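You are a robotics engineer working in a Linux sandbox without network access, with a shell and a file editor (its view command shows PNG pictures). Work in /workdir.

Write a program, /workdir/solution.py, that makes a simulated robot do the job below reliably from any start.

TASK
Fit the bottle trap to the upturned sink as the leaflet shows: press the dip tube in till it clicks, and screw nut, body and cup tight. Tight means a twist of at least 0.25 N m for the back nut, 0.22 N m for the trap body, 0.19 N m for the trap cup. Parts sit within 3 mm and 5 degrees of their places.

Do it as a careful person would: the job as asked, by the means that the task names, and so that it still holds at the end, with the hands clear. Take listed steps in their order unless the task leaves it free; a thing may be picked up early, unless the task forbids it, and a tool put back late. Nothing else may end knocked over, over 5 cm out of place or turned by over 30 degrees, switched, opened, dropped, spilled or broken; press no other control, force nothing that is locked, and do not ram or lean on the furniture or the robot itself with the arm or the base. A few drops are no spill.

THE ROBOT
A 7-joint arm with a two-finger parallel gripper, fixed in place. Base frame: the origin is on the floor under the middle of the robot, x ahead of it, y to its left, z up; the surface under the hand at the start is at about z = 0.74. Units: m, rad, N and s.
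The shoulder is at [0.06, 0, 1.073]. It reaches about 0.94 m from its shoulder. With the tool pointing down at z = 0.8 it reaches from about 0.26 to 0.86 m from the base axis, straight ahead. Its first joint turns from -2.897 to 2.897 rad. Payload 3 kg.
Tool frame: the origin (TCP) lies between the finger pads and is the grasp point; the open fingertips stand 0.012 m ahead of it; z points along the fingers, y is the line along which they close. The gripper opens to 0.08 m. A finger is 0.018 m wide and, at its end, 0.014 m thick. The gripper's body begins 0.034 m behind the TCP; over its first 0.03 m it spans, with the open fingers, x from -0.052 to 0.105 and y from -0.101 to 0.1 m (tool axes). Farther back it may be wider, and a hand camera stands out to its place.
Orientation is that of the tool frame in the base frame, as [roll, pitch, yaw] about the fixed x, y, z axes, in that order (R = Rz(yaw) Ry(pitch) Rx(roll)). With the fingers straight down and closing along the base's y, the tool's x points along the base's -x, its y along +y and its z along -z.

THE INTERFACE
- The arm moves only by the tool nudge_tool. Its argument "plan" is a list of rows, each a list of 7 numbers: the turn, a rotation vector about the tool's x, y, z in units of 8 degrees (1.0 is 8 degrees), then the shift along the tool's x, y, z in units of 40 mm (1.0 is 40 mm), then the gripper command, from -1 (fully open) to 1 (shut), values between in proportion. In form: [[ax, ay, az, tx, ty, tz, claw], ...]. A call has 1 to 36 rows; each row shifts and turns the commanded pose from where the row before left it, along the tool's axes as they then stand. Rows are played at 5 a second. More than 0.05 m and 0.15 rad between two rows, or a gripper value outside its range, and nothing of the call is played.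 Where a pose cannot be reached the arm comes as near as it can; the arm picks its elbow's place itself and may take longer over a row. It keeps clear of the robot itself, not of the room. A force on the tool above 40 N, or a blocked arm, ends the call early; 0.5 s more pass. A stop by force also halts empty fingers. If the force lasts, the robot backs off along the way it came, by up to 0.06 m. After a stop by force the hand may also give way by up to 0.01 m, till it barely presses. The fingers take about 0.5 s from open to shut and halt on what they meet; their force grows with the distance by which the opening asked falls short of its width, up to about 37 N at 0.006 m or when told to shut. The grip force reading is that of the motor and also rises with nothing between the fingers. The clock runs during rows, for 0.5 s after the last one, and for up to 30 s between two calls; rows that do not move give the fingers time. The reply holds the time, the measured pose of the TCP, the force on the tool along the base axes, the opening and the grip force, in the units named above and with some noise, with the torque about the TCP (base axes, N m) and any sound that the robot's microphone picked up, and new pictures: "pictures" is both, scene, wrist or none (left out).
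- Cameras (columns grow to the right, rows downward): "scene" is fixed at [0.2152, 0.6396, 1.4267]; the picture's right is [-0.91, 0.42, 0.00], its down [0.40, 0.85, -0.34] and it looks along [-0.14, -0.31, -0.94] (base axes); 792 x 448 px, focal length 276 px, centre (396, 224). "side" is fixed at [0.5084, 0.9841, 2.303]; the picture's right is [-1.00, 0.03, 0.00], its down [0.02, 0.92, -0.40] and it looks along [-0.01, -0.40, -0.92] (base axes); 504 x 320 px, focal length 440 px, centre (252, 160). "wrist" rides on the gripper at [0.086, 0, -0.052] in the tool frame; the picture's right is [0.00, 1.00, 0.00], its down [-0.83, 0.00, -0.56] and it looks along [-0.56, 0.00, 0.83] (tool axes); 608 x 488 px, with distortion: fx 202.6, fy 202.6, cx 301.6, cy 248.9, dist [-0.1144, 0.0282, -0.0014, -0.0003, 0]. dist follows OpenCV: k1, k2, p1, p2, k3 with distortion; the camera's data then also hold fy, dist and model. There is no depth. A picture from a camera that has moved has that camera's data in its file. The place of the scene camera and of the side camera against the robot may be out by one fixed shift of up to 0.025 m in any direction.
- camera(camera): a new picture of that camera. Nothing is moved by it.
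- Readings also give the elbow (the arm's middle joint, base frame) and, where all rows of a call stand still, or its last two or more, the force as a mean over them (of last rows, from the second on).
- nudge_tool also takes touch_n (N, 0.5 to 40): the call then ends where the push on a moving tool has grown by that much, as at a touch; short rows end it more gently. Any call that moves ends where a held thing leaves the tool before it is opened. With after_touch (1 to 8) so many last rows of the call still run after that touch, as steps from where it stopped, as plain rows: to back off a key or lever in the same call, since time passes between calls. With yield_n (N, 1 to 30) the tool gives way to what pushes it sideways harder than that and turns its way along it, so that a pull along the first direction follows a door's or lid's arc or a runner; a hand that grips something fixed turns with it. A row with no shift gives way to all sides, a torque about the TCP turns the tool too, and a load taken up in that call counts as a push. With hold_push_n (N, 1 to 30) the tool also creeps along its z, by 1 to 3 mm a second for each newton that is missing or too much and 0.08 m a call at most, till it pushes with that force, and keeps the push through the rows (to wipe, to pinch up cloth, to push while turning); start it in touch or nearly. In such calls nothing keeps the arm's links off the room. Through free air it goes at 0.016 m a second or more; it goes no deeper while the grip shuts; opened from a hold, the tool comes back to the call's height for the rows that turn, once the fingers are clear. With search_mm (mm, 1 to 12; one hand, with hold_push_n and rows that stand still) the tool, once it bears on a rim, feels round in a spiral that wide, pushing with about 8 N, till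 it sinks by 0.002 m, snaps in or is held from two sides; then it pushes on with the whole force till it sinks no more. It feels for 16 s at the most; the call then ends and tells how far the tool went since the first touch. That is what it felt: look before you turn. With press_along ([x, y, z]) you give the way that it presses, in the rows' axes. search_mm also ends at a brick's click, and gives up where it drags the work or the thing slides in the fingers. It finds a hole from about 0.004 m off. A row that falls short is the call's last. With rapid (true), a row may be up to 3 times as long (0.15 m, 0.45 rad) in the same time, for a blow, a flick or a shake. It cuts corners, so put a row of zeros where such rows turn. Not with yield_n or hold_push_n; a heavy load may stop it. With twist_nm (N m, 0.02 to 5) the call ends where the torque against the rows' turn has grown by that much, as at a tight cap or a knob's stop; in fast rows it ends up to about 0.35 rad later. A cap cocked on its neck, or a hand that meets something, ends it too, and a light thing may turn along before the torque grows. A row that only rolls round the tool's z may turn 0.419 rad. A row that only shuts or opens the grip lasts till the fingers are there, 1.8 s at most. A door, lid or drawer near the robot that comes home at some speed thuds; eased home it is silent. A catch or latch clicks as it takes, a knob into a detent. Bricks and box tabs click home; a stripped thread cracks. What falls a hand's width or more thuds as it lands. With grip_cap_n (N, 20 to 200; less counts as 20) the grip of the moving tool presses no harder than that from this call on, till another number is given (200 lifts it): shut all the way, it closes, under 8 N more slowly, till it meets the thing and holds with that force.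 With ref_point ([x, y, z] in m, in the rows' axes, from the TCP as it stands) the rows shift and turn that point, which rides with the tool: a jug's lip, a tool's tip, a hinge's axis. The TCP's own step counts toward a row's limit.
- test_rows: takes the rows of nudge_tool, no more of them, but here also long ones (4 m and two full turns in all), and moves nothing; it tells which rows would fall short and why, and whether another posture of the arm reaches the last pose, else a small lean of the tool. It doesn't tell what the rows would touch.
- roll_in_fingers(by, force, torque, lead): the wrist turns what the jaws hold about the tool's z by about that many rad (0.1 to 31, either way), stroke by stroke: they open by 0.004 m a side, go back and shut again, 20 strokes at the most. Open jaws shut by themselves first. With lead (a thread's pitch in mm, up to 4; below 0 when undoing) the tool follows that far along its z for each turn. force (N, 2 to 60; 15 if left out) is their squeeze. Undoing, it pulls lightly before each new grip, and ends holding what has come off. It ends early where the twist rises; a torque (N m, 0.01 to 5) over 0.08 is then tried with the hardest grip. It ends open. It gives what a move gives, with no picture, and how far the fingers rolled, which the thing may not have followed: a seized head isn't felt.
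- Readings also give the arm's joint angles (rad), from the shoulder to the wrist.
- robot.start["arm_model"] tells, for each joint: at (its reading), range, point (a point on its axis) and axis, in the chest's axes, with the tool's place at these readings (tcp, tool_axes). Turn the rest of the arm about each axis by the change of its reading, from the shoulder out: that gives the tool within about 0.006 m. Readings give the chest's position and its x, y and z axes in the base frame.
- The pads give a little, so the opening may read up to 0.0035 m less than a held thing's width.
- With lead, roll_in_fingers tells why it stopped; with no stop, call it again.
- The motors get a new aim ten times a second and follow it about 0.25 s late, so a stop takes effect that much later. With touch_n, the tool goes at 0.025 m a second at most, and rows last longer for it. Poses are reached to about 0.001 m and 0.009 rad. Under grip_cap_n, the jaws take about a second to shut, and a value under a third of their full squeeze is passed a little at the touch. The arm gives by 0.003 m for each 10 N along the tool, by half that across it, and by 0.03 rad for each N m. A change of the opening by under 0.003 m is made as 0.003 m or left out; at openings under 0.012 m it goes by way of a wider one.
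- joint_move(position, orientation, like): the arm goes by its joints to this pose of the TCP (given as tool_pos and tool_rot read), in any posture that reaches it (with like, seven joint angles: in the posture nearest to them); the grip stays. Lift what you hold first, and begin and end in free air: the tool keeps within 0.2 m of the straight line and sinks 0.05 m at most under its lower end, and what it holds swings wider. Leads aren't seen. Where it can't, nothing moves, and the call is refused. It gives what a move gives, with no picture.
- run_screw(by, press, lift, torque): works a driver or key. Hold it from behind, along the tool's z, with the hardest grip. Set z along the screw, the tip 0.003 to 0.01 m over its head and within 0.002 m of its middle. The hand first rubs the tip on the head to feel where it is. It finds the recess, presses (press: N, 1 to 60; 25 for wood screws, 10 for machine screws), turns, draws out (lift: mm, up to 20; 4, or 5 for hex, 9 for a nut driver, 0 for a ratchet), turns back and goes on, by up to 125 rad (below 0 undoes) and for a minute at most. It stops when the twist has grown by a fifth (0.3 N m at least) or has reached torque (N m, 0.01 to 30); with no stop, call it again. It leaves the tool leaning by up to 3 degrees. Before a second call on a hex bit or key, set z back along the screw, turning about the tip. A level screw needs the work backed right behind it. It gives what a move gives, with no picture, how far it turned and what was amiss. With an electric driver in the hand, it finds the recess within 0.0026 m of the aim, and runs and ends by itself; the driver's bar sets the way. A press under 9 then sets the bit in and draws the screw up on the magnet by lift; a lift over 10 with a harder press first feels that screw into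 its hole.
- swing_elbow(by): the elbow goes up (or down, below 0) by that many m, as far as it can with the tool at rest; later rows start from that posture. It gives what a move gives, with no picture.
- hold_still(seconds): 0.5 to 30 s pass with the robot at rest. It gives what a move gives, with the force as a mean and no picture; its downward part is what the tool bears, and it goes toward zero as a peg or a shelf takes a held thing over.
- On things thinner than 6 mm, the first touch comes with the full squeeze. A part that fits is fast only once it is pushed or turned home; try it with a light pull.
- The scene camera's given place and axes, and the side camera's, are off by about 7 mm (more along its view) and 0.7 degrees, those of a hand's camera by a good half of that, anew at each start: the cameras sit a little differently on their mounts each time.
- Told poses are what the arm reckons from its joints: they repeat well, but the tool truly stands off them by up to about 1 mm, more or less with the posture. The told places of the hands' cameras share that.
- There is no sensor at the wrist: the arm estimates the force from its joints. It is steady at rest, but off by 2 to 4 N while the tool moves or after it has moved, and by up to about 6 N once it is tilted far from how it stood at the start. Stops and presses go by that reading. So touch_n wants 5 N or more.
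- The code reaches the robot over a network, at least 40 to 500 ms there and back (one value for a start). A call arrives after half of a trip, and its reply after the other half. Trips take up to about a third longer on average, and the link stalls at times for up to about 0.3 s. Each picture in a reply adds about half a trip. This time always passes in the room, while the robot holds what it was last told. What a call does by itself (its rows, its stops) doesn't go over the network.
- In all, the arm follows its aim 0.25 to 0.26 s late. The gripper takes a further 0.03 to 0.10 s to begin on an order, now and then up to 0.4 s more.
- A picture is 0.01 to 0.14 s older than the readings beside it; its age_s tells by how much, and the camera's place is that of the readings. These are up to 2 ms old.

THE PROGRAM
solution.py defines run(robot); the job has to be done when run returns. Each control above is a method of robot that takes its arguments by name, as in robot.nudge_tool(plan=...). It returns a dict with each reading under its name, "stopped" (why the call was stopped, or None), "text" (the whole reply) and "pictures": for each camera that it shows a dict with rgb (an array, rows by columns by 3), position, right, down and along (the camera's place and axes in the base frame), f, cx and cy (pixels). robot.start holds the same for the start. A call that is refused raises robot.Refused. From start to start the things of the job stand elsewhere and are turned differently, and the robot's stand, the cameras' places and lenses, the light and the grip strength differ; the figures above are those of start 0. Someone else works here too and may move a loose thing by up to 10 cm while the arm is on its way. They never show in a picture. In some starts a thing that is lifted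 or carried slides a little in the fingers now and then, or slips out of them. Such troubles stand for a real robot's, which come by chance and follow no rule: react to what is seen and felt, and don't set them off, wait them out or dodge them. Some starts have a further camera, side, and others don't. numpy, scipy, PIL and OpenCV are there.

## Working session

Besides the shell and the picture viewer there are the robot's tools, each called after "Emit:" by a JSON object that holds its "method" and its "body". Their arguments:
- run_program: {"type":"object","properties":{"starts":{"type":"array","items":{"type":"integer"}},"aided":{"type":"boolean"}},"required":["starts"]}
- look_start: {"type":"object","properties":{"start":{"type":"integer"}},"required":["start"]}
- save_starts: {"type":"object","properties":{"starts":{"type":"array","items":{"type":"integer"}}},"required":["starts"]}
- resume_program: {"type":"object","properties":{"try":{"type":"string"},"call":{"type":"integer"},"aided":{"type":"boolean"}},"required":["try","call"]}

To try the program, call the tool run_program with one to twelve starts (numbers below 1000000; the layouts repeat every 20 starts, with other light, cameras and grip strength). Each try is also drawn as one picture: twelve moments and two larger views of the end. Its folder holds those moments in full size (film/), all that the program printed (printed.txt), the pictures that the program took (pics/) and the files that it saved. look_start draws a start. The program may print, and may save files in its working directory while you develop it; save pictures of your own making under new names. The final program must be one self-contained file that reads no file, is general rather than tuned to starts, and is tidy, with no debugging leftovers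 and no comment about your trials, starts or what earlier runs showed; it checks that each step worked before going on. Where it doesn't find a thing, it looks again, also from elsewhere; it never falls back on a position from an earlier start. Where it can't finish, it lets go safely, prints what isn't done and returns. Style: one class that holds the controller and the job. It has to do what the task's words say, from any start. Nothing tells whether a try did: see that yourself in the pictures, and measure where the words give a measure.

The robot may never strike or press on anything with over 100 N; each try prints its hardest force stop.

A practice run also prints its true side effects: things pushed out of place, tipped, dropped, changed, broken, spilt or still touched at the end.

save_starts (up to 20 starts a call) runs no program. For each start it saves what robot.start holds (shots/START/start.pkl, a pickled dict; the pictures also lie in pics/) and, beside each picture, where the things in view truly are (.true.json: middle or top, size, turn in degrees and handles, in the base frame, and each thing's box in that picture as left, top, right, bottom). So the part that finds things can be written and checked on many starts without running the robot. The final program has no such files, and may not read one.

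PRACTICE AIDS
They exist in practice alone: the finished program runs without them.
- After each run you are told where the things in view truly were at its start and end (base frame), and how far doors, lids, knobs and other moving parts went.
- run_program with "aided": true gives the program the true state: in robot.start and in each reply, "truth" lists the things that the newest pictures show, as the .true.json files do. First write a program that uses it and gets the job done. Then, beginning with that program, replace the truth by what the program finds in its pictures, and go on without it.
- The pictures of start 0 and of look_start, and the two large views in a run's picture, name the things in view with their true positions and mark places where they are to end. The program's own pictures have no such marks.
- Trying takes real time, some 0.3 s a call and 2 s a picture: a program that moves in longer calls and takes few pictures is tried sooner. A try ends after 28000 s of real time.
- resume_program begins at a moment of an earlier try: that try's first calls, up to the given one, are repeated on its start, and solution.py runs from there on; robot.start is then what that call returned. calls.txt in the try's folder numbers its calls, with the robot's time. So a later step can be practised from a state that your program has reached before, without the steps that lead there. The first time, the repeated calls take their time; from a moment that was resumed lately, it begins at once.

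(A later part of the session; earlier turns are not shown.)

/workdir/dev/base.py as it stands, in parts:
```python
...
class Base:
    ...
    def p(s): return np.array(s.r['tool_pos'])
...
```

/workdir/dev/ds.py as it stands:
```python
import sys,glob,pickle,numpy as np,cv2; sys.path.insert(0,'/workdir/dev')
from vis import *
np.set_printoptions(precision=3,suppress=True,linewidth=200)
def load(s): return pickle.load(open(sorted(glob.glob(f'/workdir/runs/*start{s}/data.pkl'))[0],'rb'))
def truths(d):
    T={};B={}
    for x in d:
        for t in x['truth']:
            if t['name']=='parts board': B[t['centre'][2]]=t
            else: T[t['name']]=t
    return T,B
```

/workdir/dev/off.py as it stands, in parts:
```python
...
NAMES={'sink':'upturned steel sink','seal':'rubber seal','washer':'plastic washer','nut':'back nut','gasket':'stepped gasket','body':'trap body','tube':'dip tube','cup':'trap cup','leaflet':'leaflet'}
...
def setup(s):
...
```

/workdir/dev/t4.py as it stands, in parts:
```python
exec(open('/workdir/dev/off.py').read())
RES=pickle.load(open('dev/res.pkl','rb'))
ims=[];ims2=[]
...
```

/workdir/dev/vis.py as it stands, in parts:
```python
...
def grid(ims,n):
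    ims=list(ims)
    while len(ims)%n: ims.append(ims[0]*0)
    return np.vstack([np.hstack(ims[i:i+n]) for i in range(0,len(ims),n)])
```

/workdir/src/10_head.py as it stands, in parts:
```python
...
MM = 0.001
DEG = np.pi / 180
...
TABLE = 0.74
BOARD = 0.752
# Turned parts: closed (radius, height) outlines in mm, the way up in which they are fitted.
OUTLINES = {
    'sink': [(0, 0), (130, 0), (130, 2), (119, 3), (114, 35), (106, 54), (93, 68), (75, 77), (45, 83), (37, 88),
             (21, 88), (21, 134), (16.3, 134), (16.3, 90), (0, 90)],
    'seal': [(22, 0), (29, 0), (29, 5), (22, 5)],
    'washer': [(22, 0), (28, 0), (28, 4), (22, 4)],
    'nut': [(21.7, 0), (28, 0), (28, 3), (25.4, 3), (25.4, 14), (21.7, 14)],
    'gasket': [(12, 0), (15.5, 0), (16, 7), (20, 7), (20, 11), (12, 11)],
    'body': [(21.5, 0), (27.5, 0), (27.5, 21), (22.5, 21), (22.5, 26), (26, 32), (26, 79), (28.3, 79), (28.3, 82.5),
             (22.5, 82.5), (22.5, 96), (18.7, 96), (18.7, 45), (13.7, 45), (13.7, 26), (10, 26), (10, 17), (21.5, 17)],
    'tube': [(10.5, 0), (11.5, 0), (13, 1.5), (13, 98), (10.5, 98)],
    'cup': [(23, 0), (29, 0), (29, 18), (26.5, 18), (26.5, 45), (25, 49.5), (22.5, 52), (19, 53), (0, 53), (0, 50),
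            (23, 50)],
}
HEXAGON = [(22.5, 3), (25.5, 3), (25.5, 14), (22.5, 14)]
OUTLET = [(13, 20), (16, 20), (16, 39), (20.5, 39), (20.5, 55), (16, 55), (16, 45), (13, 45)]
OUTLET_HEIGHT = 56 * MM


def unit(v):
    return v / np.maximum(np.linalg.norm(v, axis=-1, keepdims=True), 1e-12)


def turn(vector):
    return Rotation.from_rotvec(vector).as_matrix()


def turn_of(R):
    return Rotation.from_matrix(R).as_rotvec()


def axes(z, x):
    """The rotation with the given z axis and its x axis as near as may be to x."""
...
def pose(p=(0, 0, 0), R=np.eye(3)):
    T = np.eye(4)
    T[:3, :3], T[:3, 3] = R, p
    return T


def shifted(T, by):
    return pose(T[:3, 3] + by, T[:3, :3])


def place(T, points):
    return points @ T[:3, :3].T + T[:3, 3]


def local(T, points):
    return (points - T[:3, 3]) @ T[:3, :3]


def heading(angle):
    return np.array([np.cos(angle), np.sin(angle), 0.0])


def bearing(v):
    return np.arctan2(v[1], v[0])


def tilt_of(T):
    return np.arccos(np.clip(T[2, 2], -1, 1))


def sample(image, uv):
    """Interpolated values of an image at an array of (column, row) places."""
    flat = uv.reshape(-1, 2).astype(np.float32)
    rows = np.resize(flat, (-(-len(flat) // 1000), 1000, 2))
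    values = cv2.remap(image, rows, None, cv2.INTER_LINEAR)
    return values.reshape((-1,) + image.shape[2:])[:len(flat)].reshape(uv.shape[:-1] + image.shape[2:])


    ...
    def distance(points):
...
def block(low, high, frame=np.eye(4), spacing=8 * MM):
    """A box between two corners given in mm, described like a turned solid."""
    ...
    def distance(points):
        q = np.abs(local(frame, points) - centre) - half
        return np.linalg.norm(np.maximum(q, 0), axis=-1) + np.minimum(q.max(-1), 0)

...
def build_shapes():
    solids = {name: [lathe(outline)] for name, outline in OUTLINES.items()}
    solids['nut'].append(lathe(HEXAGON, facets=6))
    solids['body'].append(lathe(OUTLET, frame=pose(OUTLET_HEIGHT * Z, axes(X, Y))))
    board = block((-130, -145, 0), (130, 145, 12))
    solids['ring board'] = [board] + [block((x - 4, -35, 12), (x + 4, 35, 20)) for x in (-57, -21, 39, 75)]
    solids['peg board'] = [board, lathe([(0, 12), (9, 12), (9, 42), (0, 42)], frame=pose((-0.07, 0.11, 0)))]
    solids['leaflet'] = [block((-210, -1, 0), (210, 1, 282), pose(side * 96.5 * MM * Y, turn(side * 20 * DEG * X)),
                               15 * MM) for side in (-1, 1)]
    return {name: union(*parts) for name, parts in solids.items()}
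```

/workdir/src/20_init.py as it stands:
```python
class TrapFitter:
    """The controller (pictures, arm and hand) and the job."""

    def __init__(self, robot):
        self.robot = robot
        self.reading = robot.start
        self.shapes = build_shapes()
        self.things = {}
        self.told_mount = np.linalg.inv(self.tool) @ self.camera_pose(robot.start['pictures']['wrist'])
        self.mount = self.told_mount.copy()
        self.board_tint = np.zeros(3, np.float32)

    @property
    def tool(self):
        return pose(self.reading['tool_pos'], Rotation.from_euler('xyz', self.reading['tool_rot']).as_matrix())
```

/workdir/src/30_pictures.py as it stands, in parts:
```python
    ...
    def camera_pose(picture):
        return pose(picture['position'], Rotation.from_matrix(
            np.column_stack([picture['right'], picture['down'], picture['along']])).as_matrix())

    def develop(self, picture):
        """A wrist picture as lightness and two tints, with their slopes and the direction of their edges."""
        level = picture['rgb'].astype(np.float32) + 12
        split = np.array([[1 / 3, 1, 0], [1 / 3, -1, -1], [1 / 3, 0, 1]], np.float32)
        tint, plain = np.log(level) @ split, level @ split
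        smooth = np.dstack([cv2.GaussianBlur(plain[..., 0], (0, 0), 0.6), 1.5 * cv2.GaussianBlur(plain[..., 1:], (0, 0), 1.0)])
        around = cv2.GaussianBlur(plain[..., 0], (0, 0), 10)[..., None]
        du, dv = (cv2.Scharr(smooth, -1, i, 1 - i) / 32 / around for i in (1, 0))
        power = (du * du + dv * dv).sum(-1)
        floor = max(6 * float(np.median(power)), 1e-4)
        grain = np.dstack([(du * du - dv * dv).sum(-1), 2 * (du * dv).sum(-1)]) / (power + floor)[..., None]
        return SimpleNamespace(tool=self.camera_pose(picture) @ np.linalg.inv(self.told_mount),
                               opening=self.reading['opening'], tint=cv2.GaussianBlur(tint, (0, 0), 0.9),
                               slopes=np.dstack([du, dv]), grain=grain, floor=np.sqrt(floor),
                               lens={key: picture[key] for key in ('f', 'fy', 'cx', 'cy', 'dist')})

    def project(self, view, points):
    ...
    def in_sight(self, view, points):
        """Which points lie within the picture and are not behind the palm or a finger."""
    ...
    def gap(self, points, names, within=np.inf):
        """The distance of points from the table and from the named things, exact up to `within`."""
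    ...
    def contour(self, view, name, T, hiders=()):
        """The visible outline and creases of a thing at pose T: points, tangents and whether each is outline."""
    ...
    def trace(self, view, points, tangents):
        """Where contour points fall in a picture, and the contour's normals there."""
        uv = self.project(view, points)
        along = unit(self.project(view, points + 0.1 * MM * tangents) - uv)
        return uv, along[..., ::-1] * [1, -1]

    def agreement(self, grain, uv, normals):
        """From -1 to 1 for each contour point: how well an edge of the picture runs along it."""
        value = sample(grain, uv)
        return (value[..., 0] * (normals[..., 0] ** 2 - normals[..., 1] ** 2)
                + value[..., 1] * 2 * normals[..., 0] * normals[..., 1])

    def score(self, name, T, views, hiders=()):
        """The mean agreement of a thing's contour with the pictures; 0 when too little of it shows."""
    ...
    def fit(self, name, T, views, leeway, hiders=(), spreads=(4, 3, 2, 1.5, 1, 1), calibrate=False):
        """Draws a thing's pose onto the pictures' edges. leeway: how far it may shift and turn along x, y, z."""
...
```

View /workdir/dev/a.png

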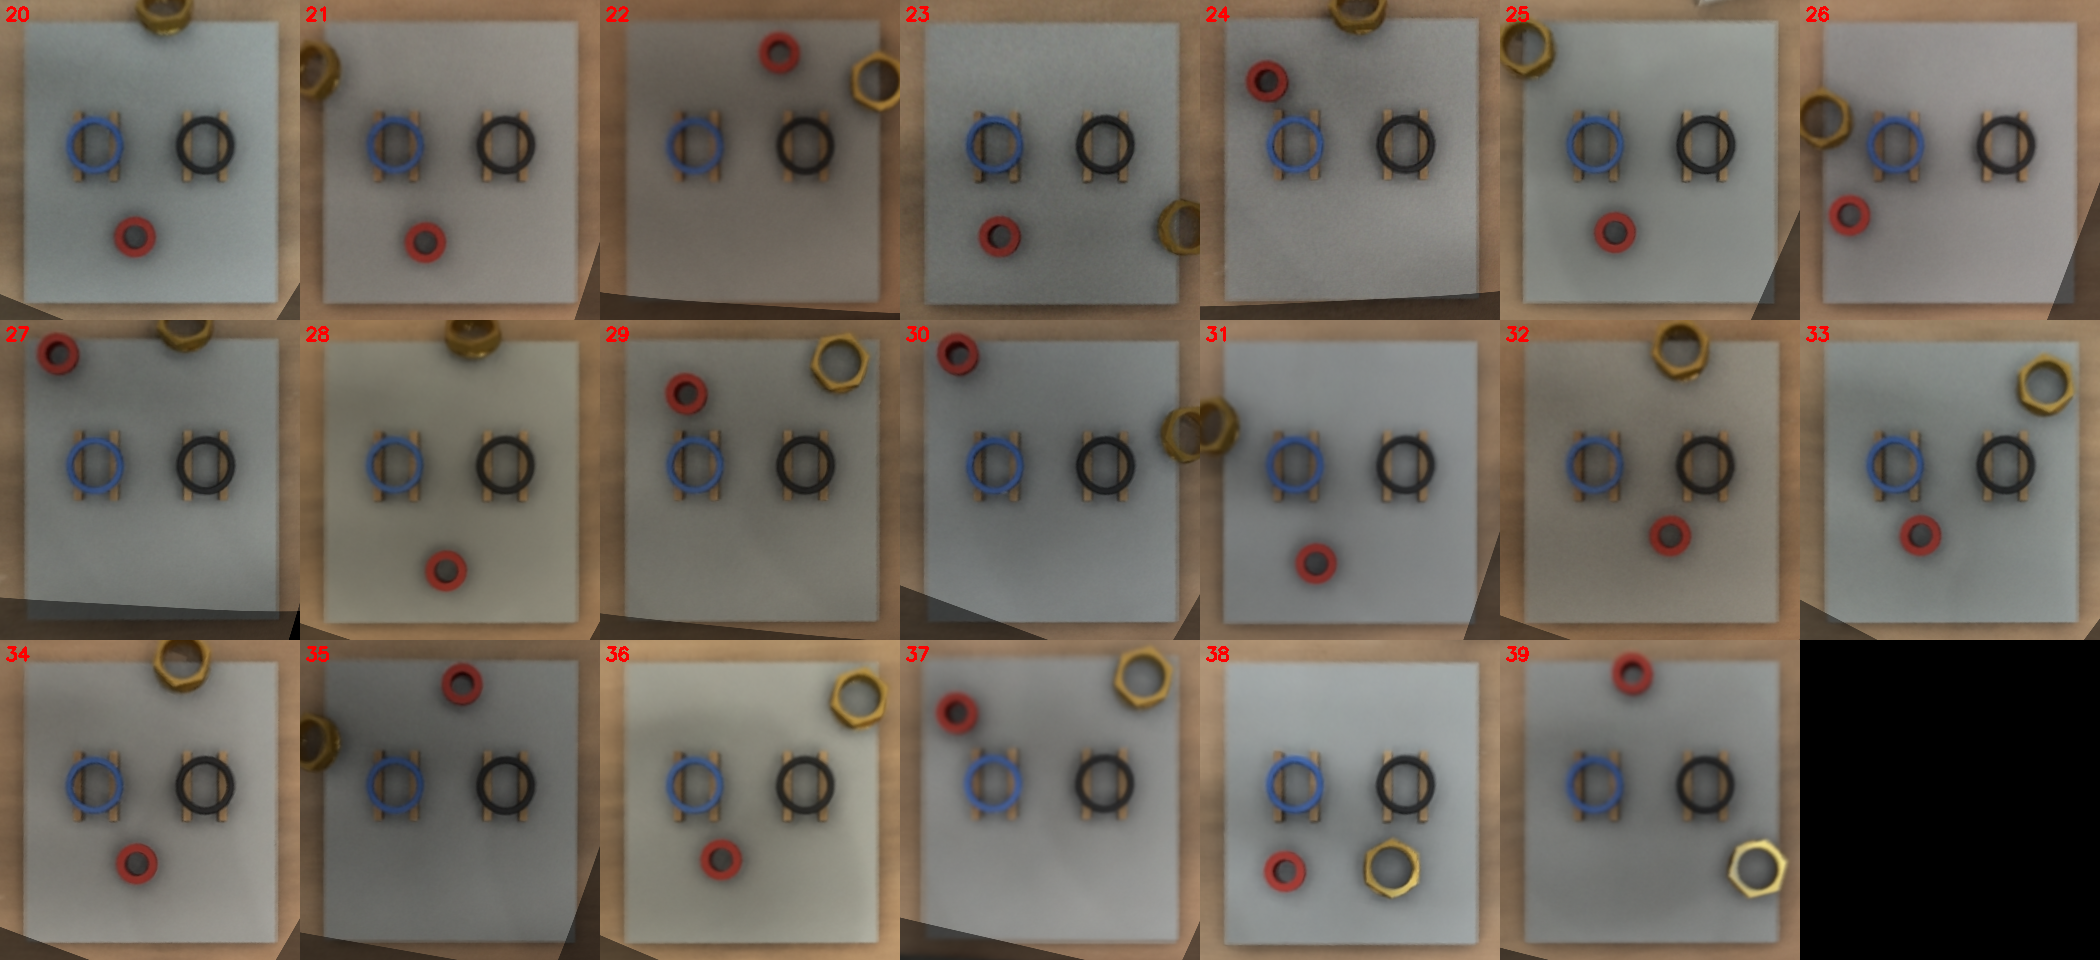

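View /workdir/dev/b.png

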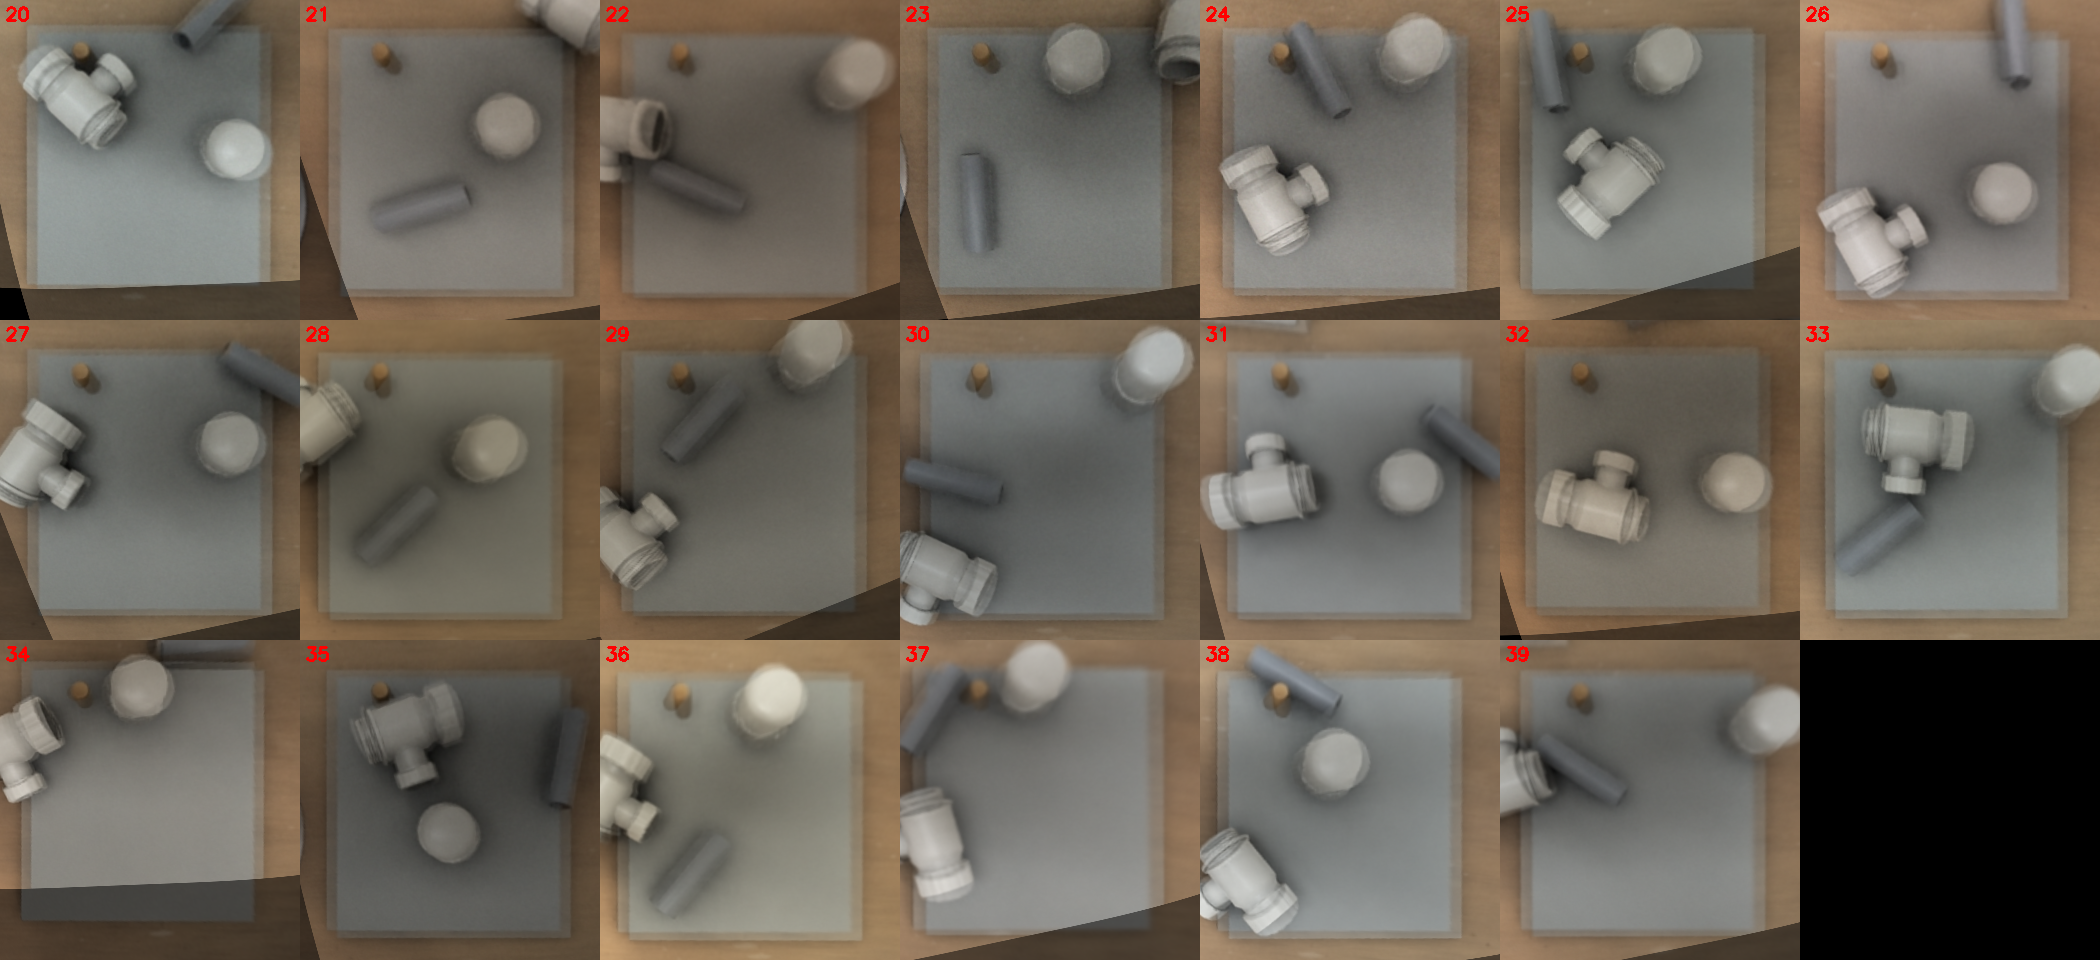

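```bash
cd /workdir; python3 - <<'E'
import re
s=open('src/10_head.py').read()
a=s.index("OUTLINES = {"); b=s.index("OUTLET = ")
s=s[:a]+'''OUTLINES = {
    'sink': [(0, 0), (129.7, 0), (129.7, 3), (119, 4), (114, 35), (105.3, 56), (93, 69), (75, 78), (45, 84), (37, 88),
             (21, 88), (21, 133.5), (16.2, 134), (16.2, 90), (0, 90)],
    'seal': [(23.2, 0), (27.6, 0), (29, 1.5), (29, 3.5), (27.6, 5), (23.2, 5), (21.8, 3.5), (21.8, 1.5)],
    'washer': [(21.7, 0), (28, 0), (28, 3.5), (21.7, 3.5)],
    'nut': [(21.2, 0), (28, 0), (28, 2), (24, 2), (24, 14), (21.2, 14)],
    'gasket': [(11.5, 0), (15.5, 0), (16, 7.5), (20, 7.5), (20, 11), (11.5, 11)],
    'body': [(21.5, 0), (26.8, 0), (27.5, 1), (27.5, 20), (26.8, 21), (22.5, 21), (22.5, 26), (26.2, 32), (26.2, 79),
             (28.3, 79), (28.3, 82.5), (22.8, 82.5), (22.8, 95), (21.9, 96), (18.7, 96), (18.7, 45), (13.7, 45),
             (13.7, 26), (10, 26), (10, 17), (21.5, 17)],
    'tube': [(10.5, 0), (11.5, 0), (13, 1.5), (13, 98), (10.5, 98)],
    'cup': [(23, 0), (29, 0), (29, 19), (27.1, 19), (27.1, 45), (25.5, 49.5), (23, 52), (19, 53), (0, 53), (0, 50),
            (23, 50)],
}
HEXAGON = [(19, 2), (25.5, 2), (25.5, 14), (19, 14)]
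'''+s[b:]
s=s.replace("block((x - 4, -35, 12), (x + 4, 35, 20)) for x in (-57, -21, 39, 75)","block((x - 4, -20, 12), (x + 4, 50, 20)) for x in (-73, -37, 37, 73)")
open('src/10_head.py','w').write(s)
E
cat > dev/t5.py <<'E'
exec(open('/workdir/dev/off.py').read())
RES=pickle.load(open('dev/res.pkl','rb'))
ims=[]
for s in range(20,40):
    f,V,d=setup(s); f.mount=RES[s]['mount']; T=RES[s]['tube']
    for v in V.get('end',[])[:2]:
        eye=(v.tool@f.mount)[:3,3]; ends=place(T,np.array([[0,0,0.0],[0,0,0.098]])); uv=f.project(v,ends); k=np.argmin(np.linalg.norm(uv-[302,160],axis=1))
        im=cv2.getRectSubPix(v.rgb[:,:,::-1].copy(),(80,80),tuple(map(float,uv[k]))).astype(float); lo,hi=np.percentile(im,[1,99]); im=np.clip((im-lo)/(hi-lo)*220+20,0,255).astype('uint8')
        im=cv2.resize(im,None,fx=3,fy=3,interpolation=cv2.INTER_CUBIC)[::-1,::-1].copy(); cv2.putText(im,f'{s} end{k}',(5,20),0,.6,(0,0,255),2); ims.append(im)
cv2.imwrite('dev/a.png',grid(ims,8))
E
python3 dev/t5.py
```

```text
(no output)
```

View /workdir/dev/a.png

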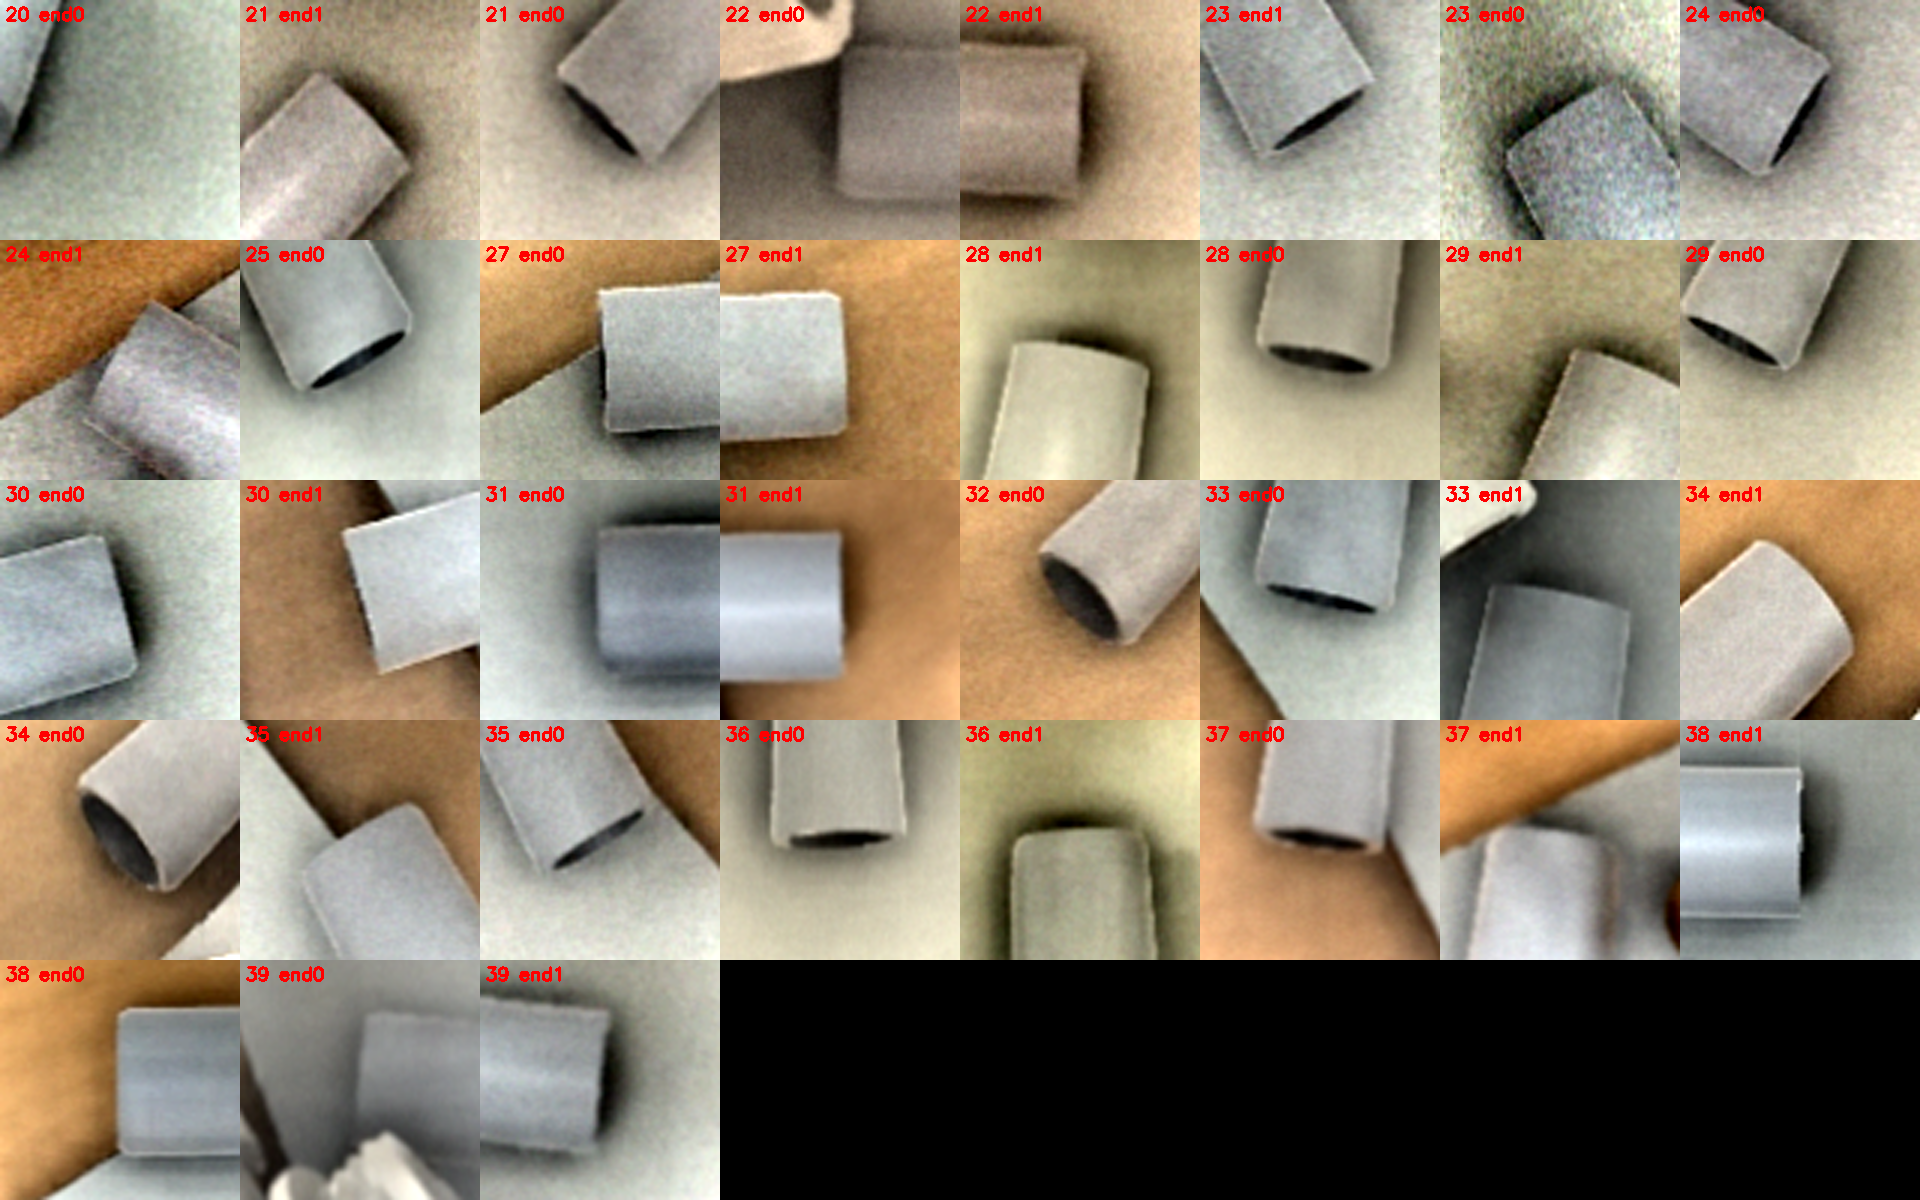

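```bash
cd /workdir; cat > dev/t6.py <<'E'
exec(open('/workdir/dev/off.py').read())
import collections
RES=pickle.load(open('dev/res.pkl','rb')); A=collections.defaultdict(list)
for s in range(20,40):
    f,V,d=setup(s); f.mount=RES[s]['mount']
    g=np.stack(np.meshgrid(np.linspace(-.12,.12,15),np.linspace(-.13,.13,15),[0.012]),-1).reshape(-1,3)
    for bn,names,vs in (('ring board',('seal','washer','gasket','nut'),V['board'][:2]),('peg board',('body','tube','cup'),V['board'][-2:])):
        for v in vs:
            ref=np.median(sample(v.tint,f.project(v,place(RES[s][bn],g))),0); A['board'].append(ref)
            A['wood'].append(np.median(sample(v.tint,f.project(v,place(RES[s][bn],g*[1,0.1,0]+[0,0.18,0]))),0)-ref)
            for n in names:
                T=RES[s][n]; p=place(T,f.shapes[n].skin); eye=(v.tool@f.mount)[:3,3]
                rays=p[:,None]+unit(eye-p)[:,None]*np.arange(1.5,60,2)[:,None]*MM; k=f.shapes[n].distance(local(T,rays)).min(1)>0.6*MM
                A[n].append(np.median(sample(v.tint,f.project(v,p[k])),0)-ref)
for n in A:
    a=np.array(A[n]); print(n,np.percentile(a,[0,10,50,90,100],axis=0).T.round(2).tolist())
E
python3 dev/t6.py
```

```text
board [[4.5, 4.67, 4.83, 4.95, 5.1], [-0.04, -0.03, -0.0, 0.03, 0.07], [-0.12, -0.09, -0.03, -0.01, -0.0]]
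wood [[-0.51, -0.13, -0.01, 0.05, 0.08], [0.16, 0.17, 0.18, 0.2, 0.2], [-0.21, -0.21, -0.2, -0.2, -0.19]]
seal [[-1.04, -0.99, -0.93, -0.89, -0.85], [0.01, 0.01, 0.02, 0.03, 0.04], [-0.02, -0.01, 0.01, 0.02, 0.02]]
washer [[-0.52, -0.43, -0.38, -0.33, -0.29], [-0.25, -0.23, -0.21, -0.19, -0.15], [0.32, 0.34, 0.35, 0.37, 0.38]]
gasket [[-0.83, -0.66, -0.56, -0.51, -0.38], [0.7, 0.72, 0.78, 0.81, 0.83], [-0.09, -0.09, -0.07, -0.06, -0.05]]
nut [[-0.66, -0.6, -0.43, -0.09, 0.48], [0.05, 0.17, 0.21, 0.23, 0.24], [-0.54, -0.52, -0.49, -0.42, -0.29]]
body [[-0.02, 0.1, 0.23, 0.28, 0.31], [0.01, 0.02, 0.02, 0.02, 0.03], [-0.03, -0.02, -0.02, -0.01, -0.0]]
tube [[-0.44, -0.36, -0.21, -0.01, 0.04], [-0.02, -0.01, -0.01, 0.01, 0.04], [-0.03, 0.01, 0.03, 0.04, 0.05]]
cup [[0.06, 0.14, 0.26, 0.37, 0.51], [0.01, 0.01, 0.02, 0.03, 0.03], [-0.04, -0.03, -0.02, -0.01, 0.01]]
```

```bash
cd /workdir; cat > dev/t6.py <<'E'
exec(open('/workdir/dev/off.py').read())
RES=pickle.load(open('dev/res.pkl','rb')); A=[]
for s in range(20,40):
    f,V,d=setup(s); f.mount=RES[s]['mount']
    g=np.stack(np.meshgrid(np.linspace(-.12,.12,15),np.linspace(-.13,.13,15),[0.012]),-1).reshape(-1,3)
    for bn,vs in (('ring board',V['board'][:2]+V['over'][:2]),('peg board',V['board'][-2:]+V['over'][::2])):
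        for v in vs:
            ref=np.median(sample(v.tint,f.project(v,place(RES[s][bn],g))),0)
            A.append(np.r_[ref-np.median(v.tint[-40:,150:450].reshape(-1,3),0),ref[0]-np.median(v.tint[:350,:,0])])
print(np.percentile(A,[0,10,50,90,100],axis=0).T.round(3).tolist())
v=V['board'][0]
for n in ('body','tube','nut','sink','ring board'):
    t=time.time()
    for i in range(20): p,_,_=f.contour(v,n,RES[39][n])
    print(n,len(p),len(f.shapes[n].edges),len(f.shapes[n].skin),(time.time()-t)/20)
t=time.time(); f.develop(d[0]['pic']); print(time.time()-t)
E
python3 dev/t6.py
```

```text
[[-0.249, -0.085, 0.033, 0.174, 0.288], [-0.051, -0.041, -0.029, -0.017, -0.008], [-0.026, -0.015, 0.003, 0.02, 0.028], [-0.072, -0.017, 0.047, 0.145, 0.247]]
body 0 5108 4964 0.0028914809226989746
tube 0 2928 2832 0.0007645130157470703
nut 315 636 420 0.0013463973999023437
sink 64 3888 5856 0.0011153697967529296
ring board 264 464 2884 0.0029613494873046873
0.03707170486450195
```

```bash
cd /workdir; python3 - <<'E'
s=open('src/30_pictures.py').read()
s=s.replace("""        return SimpleNamespace(tool=self.camera_pose(picture) @ np.linalg.inv(self.told_mount),
                               opening=self.reading['opening'], tint=cv2.GaussianBlur(tint, (0, 0), 0.9),
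                               slopes=np.dstack([du, dv]), grain=grain, floor=np.sqrt(floor),
""","""        palm = np.median(tint[-40:, 150:-150].reshape(-1, 3), 0)
        tint -= [np.median(tint[:-130, :, 0]), palm[1], palm[2]]
        return SimpleNamespace(tool=self.camera_pose(picture) @ np.linalg.inv(self.told_mount),
                               opening=self.reading['opening'], tint=cv2.GaussianBlur(tint, (0, 0), 0.9),
                               slopes=np.dstack([du, dv]), floor=np.sqrt(floor),
                               grain=grain, haze=cv2.GaussianBlur(grain, (0, 0), 1.5),
""")
s=s.replace('"""A wrist picture as lightness and two tints, with their slopes and the direction of their edges."""','"""A wrist picture as lightness and two tints (the grey palm being neutral), with the run of its edges."""')
open('src/30_pictures.py','w').write(s)
s=open('src/10_head.py').read()
s=s.replace("""OUTLET_HEIGHT = 56 * MM
""","""OUTLET_HEIGHT = 56 * MM
PARTS = ('seal', 'washer', 'nut', 'gasket', 'body', 'tube', 'cup')
BOARDS = ('ring board', 'peg board')

# Lightness, red and blue tint of each thing (log units), how much these vary, and the radius (mm) of its patch.
LOOKS = {
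    'sink': ((-1.6, 0, 0), (0.5, 0.2, 0.2), 12),
    'seal': ((-0.9, 0, 0), (0.3, 0.1, 0.1), 24),
    'washer': ((-0.35, -0.24, 0.35), (0.4, 0.15, 0.18), 24),
    'nut': ((-0.3, 0.17, -0.5), (0.6, 0.12, 0.13), 24),
    'gasket': ((-0.5, 0.75, -0.07), (0.4, 0.25, 0.15), 16),
    'body': ((0.35, -0.01, -0.02), (0.2, 0.07, 0.07), 26),
    'tube': ((-0.2, -0.04, 0.04), (0.18, 0.05, 0.045), 13),
    'cup': ((0.35, -0.01, -0.02), (0.2, 0.07, 0.07), 22),
}
""")
open('src/10_head.py','w').write(s)
E
cat > src/40_finding.py <<'E'

    # ------------------------------------------------------------------ finding things

    def chart(self, views, centre, half, height):
        """The pictures' tints laid onto a level plane around a centre, known things left out."""
        line = np.arange(-half, half, 3 * MM)
        cells = np.stack(np.broadcast_arrays(centre[0] + line, centre[1] + line[:, None], height), -1)
        total, count = np.zeros(cells.shape, np.float32), np.zeros(cells.shape[:2], np.float32)
        for view in views:
            free = np.ones(view.tint.shape[:2], np.float32)
            for name in self.others(*BOARDS):
                skin = place(self.things[name], self.shapes[name].skin[::3])
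                skin = skin[local(view.tool @ self.mount, skin)[:, 2] > 0.02]
                if len(skin):
                    outline = np.clip(self.project(view, skin), -300, 900).astype(np.int32)
                    cv2.fillConvexPoly(free, cv2.convexHull(outline), 0)
            uv = self.project(view, cells)
            weight = sample(free, uv) * self.in_sight(view, cells)
            weight /= (np.linalg.norm(cells - (view.tool @ self.mount)[:3, 3], axis=-1) / 0.3) ** 6
            total += sample(view.tint, uv) * weight[..., None]
            count += weight
        return cells, total / np.maximum(count, 1e-9)[..., None], count > 1e-9

    @staticmethod
    def likeness(name, tint):
        usual, spread, _ = LOOKS[name]
        return np.exp(-0.5 * (((tint - usual) / spread) ** 2).sum(-1))

    def patches(self, name, views, centre, half):
        """Places that have the colour of a thing, the likeliest first."""
        height = TABLE + 134 * MM if name == 'sink' else BOARD + min(self.shapes[name].centre[2], 20 * MM)
        cells, tint, seen = self.chart(views, centre, half, height)
        grey = np.clip(tint[..., 0] * 60 + 128, 0, 255).astype(np.uint8)
        tint[..., 0] -= (cv2.medianBlur(grey, 51) - 128.0) / 60 * (name != 'sink')
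        like, size = self.likeness(name, tint) * seen, LOOKS[name][2] / 3
        like = ndimage.gaussian_filter(like, 0.8 * size) - 0.7 * ndimage.gaussian_filter(like, 2.2 * size)
        peaks = (like == ndimage.maximum_filter(like, 15)) & (like > 0.02)
        return cells[peaks][np.argsort(-like[peaks])]

    def attitudes(self, name):
        """The ways in which a thing may be turned at rest."""
        def spun(R, count, span=2 * np.pi):
            return [turn(Z * span * k / count) @ R for k in range(count)]

        upright, flipped, lying = np.eye(3), turn(np.pi * X), turn(np.pi / 2 * X)
        if name == 'nut':
            leans = [upright] + [turn(heading(k * np.pi / 4) * 20 * DEG) for k in range(8)]
            return [lean @ R for lean in leans for way in (upright, flipped) for R in spun(way, 3, np.pi / 3)]
        if name == 'body':
            return spun(lying, 30) + spun(lying.T, 30) + spun(upright, 12) + spun(flipped, 12)
        if name == 'tube':
            return spun(lying, 24, np.pi) + [upright]
        if name == 'cup':
            return [upright, flipped] + spun(lying, 18)
        if name == 'gasket':
            return [upright, flipped] + spun(turn(25 * DEG * X), 6)
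        if name in ('seal', 'washer'):
            return [upright] + spun(turn(15 * DEG * X), 8)
        return [upright]

    def resting(self, name, R, spot):
        """The pose of a thing that is turned by R and has been let down onto the boards or the table at a spot."""
        shape = self.shapes[name]
        T = pose(spot * [1, 1, 0] - R @ shape.centre * [1, 1, 0], R)
        skin = place(T, shape.skin[::3])
        support = np.full(len(skin), TABLE)
        for board in set(BOARDS) & set(self.things):
            over = (np.abs(local(self.things[board], skin)[:, :2]) < (0.128, 0.143)).all(1)
            support[over] = BOARD if name in PARTS else TABLE
        return shifted(T, Z * (support - skin[:, 2]).max())

    def sweep(self, name, views, guesses, half, step):
        """Slides each guessed pose about on the level and returns them at their best places, the best first."""
        line = np.arange(-half, half + step / 2, step)
        shifts = np.stack(np.broadcast_arrays(line, line[:, None], 0), -1).reshape(-1, 3)
        found = []
        for T in guesses:
            total = np.zeros(len(shifts))
            for view in views:
                points, tangents, _ = self.contour(view, name, T)
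                some = np.linspace(0, len(points) - 1, min(len(points), 70)).astype(int)
                if len(some) > 20:
                    _, normals = self.trace(view, points[some], tangents[some])
                    total += self.agreement(view.haze, self.project(view, points[some] + shifts[:, None]), normals).mean(1)
            found.append((total.max(), shifted(T, shifts[total.argmax()])))
        return [T for _, T in sorted(found, key=lambda item: -item[0])]

    def colour_share(self, name, T, views):
        """How much of a part's visible skin has the part's tint."""
        shape, shares = self.shapes[name], [0.0]
        skin = shape.skin[::max(len(shape.skin) // 300, 1)]
        for view in views:
            sight = unit(local(T, (view.tool @ self.mount)[:3, 3]) - skin)
            rays = skin[:, None] + sight[:, None] * np.geomspace(1.5 * MM, 2 * shape.radius, 16)[:, None]
            points = place(T, skin[shape.distance(rays).min(1) > 0.5 * MM])
            points = points[self.in_sight(view, points)]
            if len(points) > 10:
                off = (sample(view.tint, self.project(view, points)) - LOOKS[name][0]) / LOOKS[name][1]
                shares.append(np.mean(np.linalg.norm(off * [0.5, 1, 1], axis=1) < 2))
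        return max(shares)

    def merit(self, name, T, views):
        """How well a part at pose T explains the pictures, by edges and colour, and fits among the other things."""
        others = self.others(name, self.held)
        sunk = -self.gap(place(T, self.shapes[name].skin[::5]), others, 0).min()
        return (self.score(name, T, views, others) * min(self.colour_share(name, T, views) / 0.6, 1)
                * np.interp(sunk, (4 * MM, 12 * MM), (1, 0.3)))

    def match(self, name, views, spot, half):
        """The best pose of a loose part near a spot, with its merit."""
        guesses = [self.resting(name, R, spot) for R in self.attitudes(name)]
        poses = [self.fit(name, T, views, [6 * MM] * 3 + [0.2] * 3, self.others(name, self.held, *BOARDS))
                 for T in self.sweep(name, views, guesses, half, 3 * MM)[:4]]
        return max(((self.merit(name, T, views), T) for T in poses), key=lambda item: item[0])

    def seek(self, name, views, centre, half):
        """The best pose of a loose part anywhere in a region, with its merit."""
        best = (0, None)
        for spot in self.patches(name, views, centre, half)[:6]:
            best = max(best, self.match(name, views, spot, 36 * MM if name in ('body', 'tube') else 18 * MM),
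                       key=lambda item: item[0])
            if best[0] > 0.6:
                break
        return best

    def spot_sink(self, view):
        """The sink's best pose in one picture of the table, found by its dark bore, with its score."""
        best = (0, None)
        for spot in self.patches('sink', [view], view.tool[:3, 3], 0.6)[:8]:
            T = self.sweep('sink', [view], [pose([*spot[:2], TABLE])], 15 * MM, 3 * MM)[0]
            T = self.fit('sink', T, [view], SLIDING)
            best = max(best, (self.score('sink', T, [view]), T), key=lambda item: item[0])
        return best

    def spot_furniture(self, views):
        """Finds the boards on both sides of the sink and the leaflet behind it."""
        sink = self.things['sink'][:3, 3]
        row = bearing(sink) - np.pi / 2
        for name, sides in (('ring board', (np.pi, 0)), ('peg board', (0, np.pi)), ('leaflet', (np.pi / 2,))):
            guesses = [pose(sink + 0.33 * heading(row + side), turn(Z * (row + yaw)))
                       for side in sides for yaw in np.arange(-36, 37, 4) * DEG]
            poses = [self.fit(name, T, views, (0.02, 0.02, 1e-5, 1e-5, 1e-5, 0.1), ['sink'])
                     for T in self.sweep(name, views, guesses, 0.16, 8 * MM)[:6]]
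            poses = [T for T in poses if self.gap(T[None, :3, 3] + Z, [])[0] > 0
                     and all(np.linalg.norm(T[:3, 3] - other[:3, 3]) > 0.2 for other in self.things.values())]
            self.things[name] = max(poses, key=lambda T: self.score(name, T, views, ['sink']))
E
sed -i "s/^BOARDS = .*/&\nSLIDING = (0.01, 0.01, 1e-5, 1e-5, 1e-5, 1e-5)/" src/10_head.py
sed -i "s/        self.board_tint = .*/        self.held = None/" src/20_init.py
cat > dev/t7.py <<'E'
exec(open('/workdir/dev/off.py').read())
RES=pickle.load(open('dev/res.pkl','rb'))
for s in map(int,sys.argv[1:]) if len(sys.argv)>1 else range(20,40):
    f,V,d=setup(s); T,B=truths(d); t0=time.time()
    sc,S=f.spot_sink(V['first'][0]); out=['%d sink %.2f e%.0f'%(s,sc,np.linalg.norm(S[:2,3]-RES[s]['sink'][:2,3])*1000)]
    f.things['sink']=RES[s]['sink']; f.mount=RES[s]['mount']
    f.spot_furniture(V['over'])
    for n in BOARDS: out.append('%s %.2f e%.0f'%(n[:3],f.score(n,f.things[n],V['over']),np.linalg.norm(f.things[n][:2,3]-RES[s][n][:2,3])*1000))
    L=f.things['leaflet']; out.append('leaf %.2f e%.0f/%.0f'%(f.score('leaflet',L,V['over']),np.linalg.norm(L[:2,3]-T['leaflet']['centre'][:2])*1000,bearing(L[:,0])/DEG-T['leaflet']['yaw']))
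    t1=time.time()
    for n in ('gasket','washer','nut','seal','body','cup','tube'):
        b='ring board' if n in PARTS[:4] else 'peg board'; vs=V['board'][:2] if n in PARTS[:4] else V['board'][-2:]
        m,P=f.seek(n,vs,f.things[b][:3,3],0.27)
        if P is None: out.append(n+' NONE'); continue
        f.things[n]=P; t=T[NAMES[n]]
        out.append('%s %.2f e%.0f/%.0f'%(n,m,np.linalg.norm(place(P,f.shapes[n].centre*[n=='body',0,1])-t['centre'])*1000,tilt_of(P)/DEG-t['tilt']))
    print(' | '.join(out),'t %.0f %.0f'%(t1-t0,time.time()-t1),flush=True)
E
python3 dev/t7.py
```

```text
20 sink 0.77 e7 | rin 0.68 e1 | peg 0.67 e0 | leaf 0.24 e3/0 | gasket 0.97 e2/3 | washer 0.94 e2/0 | nut 0.73 e2/1 | seal 0.87 e2/2 | body 0.56 e2/-0 | cup 0.61 e2/3 | tube 0.83 e2/22 t 5 13
21 sink 0.63 e3 | rin 0.66 e1 | peg 0.82 e0 | leaf 0.32 e23/-4 | gasket 0.97 e2/2 | washer 0.94 e2/1 | nut 0.73 e2/-0 | seal 0.86 e1/2 | body 0.82 e481/10 | cup 0.75 e2/0 | tube 0.42 e208/-5 t 5 10
22 sink 0.64 e4 | rin 0.63 e1 | peg 0.72 e0 | leaf 0.29 e58/0 | gasket 0.93 e3/14 | washer 0.93 e1/1 | nut 0.81 e2/174 | seal 0.88 e2/1 | body 0.73 e335/-17 | cup 0.63 e2/1 | tube 0.42 e1/-3 t 4 16
23 sink 0.74 e1 | rin 0.64 e1 | peg 0.75 e0 | leaf 0.28 e4/0 | gasket 0.94 e2/3 | washer 0.90 e1/1 | nut 0.65 e2/-1 | seal 0.86 e1/1 | body 0.64 e1/-1 | cup 0.67 e2/1 | tube 0.50 e258/-0 t 4 6
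24 sink 0.59 e2 | rin 0.67 e0 | peg 0.80 e0 | leaf 0.24 e10/-1 | gasket 0.94 e1/2 | washer 0.93 e1/1 | nut 0.73 e1/-1 | seal 0.86 e2/5 | body 0.60 e1/-0 | cup 0.61 e2/2 | tube 0.57 e3/-0 t 4 8
25 sink 0.73 e4 | rin 0.67 e1 | peg 0.83 e0 | leaf 0.29 e14/-5 | gasket 0.98 e1/3 | washer 0.95 e1/1 | nut 0.79 e2/2 | seal 0.86 e1/1 | body 0.66 e1/-1 | cup 0.66 e1/0 | tube 0.70 e138/1 t 4 8
26 sink 0.76 e0 | rin 0.67 e1 | peg 0.81 e1 | leaf 0.32 e2/-0 | gasket 0.96 e1/8 | washer 0.95 e1/1 | nut 0.79 e1/2 | seal 0.85 e2/3 | body 0.59 e2/-0 | cup 0.70 e2/1 | tube 0.72 e4/0 t 4 13
27 sink 0.66 e6 | rin 0.68 e0 | peg 0.67 e0 | leaf 0.32 e182/-3 | gasket 0.93 e1/2 | washer 0.95 e1/0 | nut 0.77 e2/-1 | seal 0.88 e2/1 | body 0.61 e1/-0 | cup 0.73 e1/1 | tube 0.67 e2/2 t 5 8
28 sink 0.80 e4 | rin 0.71 e1 | peg 0.79 e0 | leaf 0.38 e3/0 | gasket 0.98 e2/3 | washer 0.95 e2/1 | nut 0.73 e1/1 | seal 0.89 e1/1 | body 0.51 e380/-74 | cup 0.73 e1/1 | tube 0.50 e1/1 t 4 15
29 sink 0.69 e0 | rin 0.71 e0 | peg 0.74 e0 | leaf 0.34 e13/-1 | gasket 0.95 e2/1 | washer 0.95 e3/1 | nut 0.82 e2/2 | seal 0.89 e2/4 | body 0.66 e2/-1 | cup 0.66 e2/3 | tube 0.55 e2/0 t 4 6
30 sink 0.77 e4 | rin 0.68 e0 | peg 0.73 e0 | leaf 0.32 e10/-2 | gasket 0.92 e2/2 | washer 0.94 e2/1 | nut 0.77 e1/-1 | seal 0.88 e1/2 | body 0.65 e2/-1 | cup 0.70 e1/2 | tube 0.50 e1/1 t 4 6
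31 sink 0.81 e6 | rin 0.69 e1 | peg 0.82 e0 | leaf 0.27 e6/0 | gasket 0.98 e2/2 | washer 0.96 e2/1 | nut 0.79 e2/-1 | seal 0.87 e1/4 | body 0.55 e1/0 | cup 0.80 e2/1 | tube 0.64 e3/1 t 4 13
32 sink 0.74 e2 | rin 0.65 e1 | peg 0.82 e0 | leaf 0.22 e11/-4 | gasket 0.97 e1/1 | washer 0.93 e2/1 | nut 0.77 e2/6 | seal 0.87 e1/2 | body 0.52 e2/-1 | cup 0.62 e2/2 | tube 0.35 e228/10 t 4 14
33 sink 0.67 e5 | rin 0.73 e0 | peg 0.79 e1 | leaf 0.36 e6/0 | gasket 0.97 e2/3 | washer 0.94 e1/1 | nut 0.83 e3/2 | seal 0.88 e1/2 | body 0.62 e2/1 | cup 0.66 e3/1 | tube 0.78 e105/-0 t 4 4
34 sink 0.71 e8 | rin 0.71 e1 | peg 0.67 e0 | leaf 0.28 e16/-5 | gasket 0.98 e2/2 | washer 0.95 e2/1 | nut 0.81 e1/2 | seal 0.89 e2/3 | body 0.63 e1/-1 | cup 0.74 e1/1 | tube 0.76 e1/1 t 4 5
35 sink 0.59 e3 | rin 0.69 e2 | peg 0.70 e0 | leaf 0.27 e51/0 | gasket 0.95 e0/1 | washer 0.95 e1/3 | nut 0.77 e3/-1 | seal 0.87 e1/3 | body 0.58 e1/1 | cup 0.72 e1/1 | tube 0.63 e2/2 t 4 10
36 sink 0.82 e1 | rin 0.70 e1 | peg 0.76 e0 | leaf 0.27 e4/-0 | gasket 0.97 e1/3 | washer 0.95 e1/1 | nut 0.82 e1/2 | seal 0.89 e1/2 | body 0.46 e2/-1 | cup 0.67 e4/1 | tube 0.49 e2/-0 t 4 13
37 sink 0.68 e5 | rin 0.67 e1 | peg 0.68 e1 | leaf 0.35 e4/0 | gasket 0.90 e3/173 | washer 0.96 e4/5 | nut 0.81 e3/177 | seal 0.86 e3/5 | body 0.56 e3/1 | cup 0.70 e3/1 | tube 0.63 e4/-3 t 4 11
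38 sink 0.77 e5 | rin 0.74 e0 | peg 0.82 e0 | leaf 0.42 e16/0 | gasket 0.96 e1/4 | washer 0.95 e0/1 | nut 0.83 e1/178 | seal 0.91 e1/1 | body 0.64 e1/-0 | cup 0.73 e1/1 | tube 0.57 e1/-1 t 4 6
39 sink 0.76 e1 | rin 0.69 e0 | peg 0.73 e0 | leaf 0.31 e9/-3 | gasket 0.91 e1/3 | washer 0.94 e1/1 | nut 0.82 e3/6 | seal 0.89 e1/1 | body 0.55 e1/-0 | cup 0.71 e1/2 | tube 0.46 e5/9 t 4 13
```

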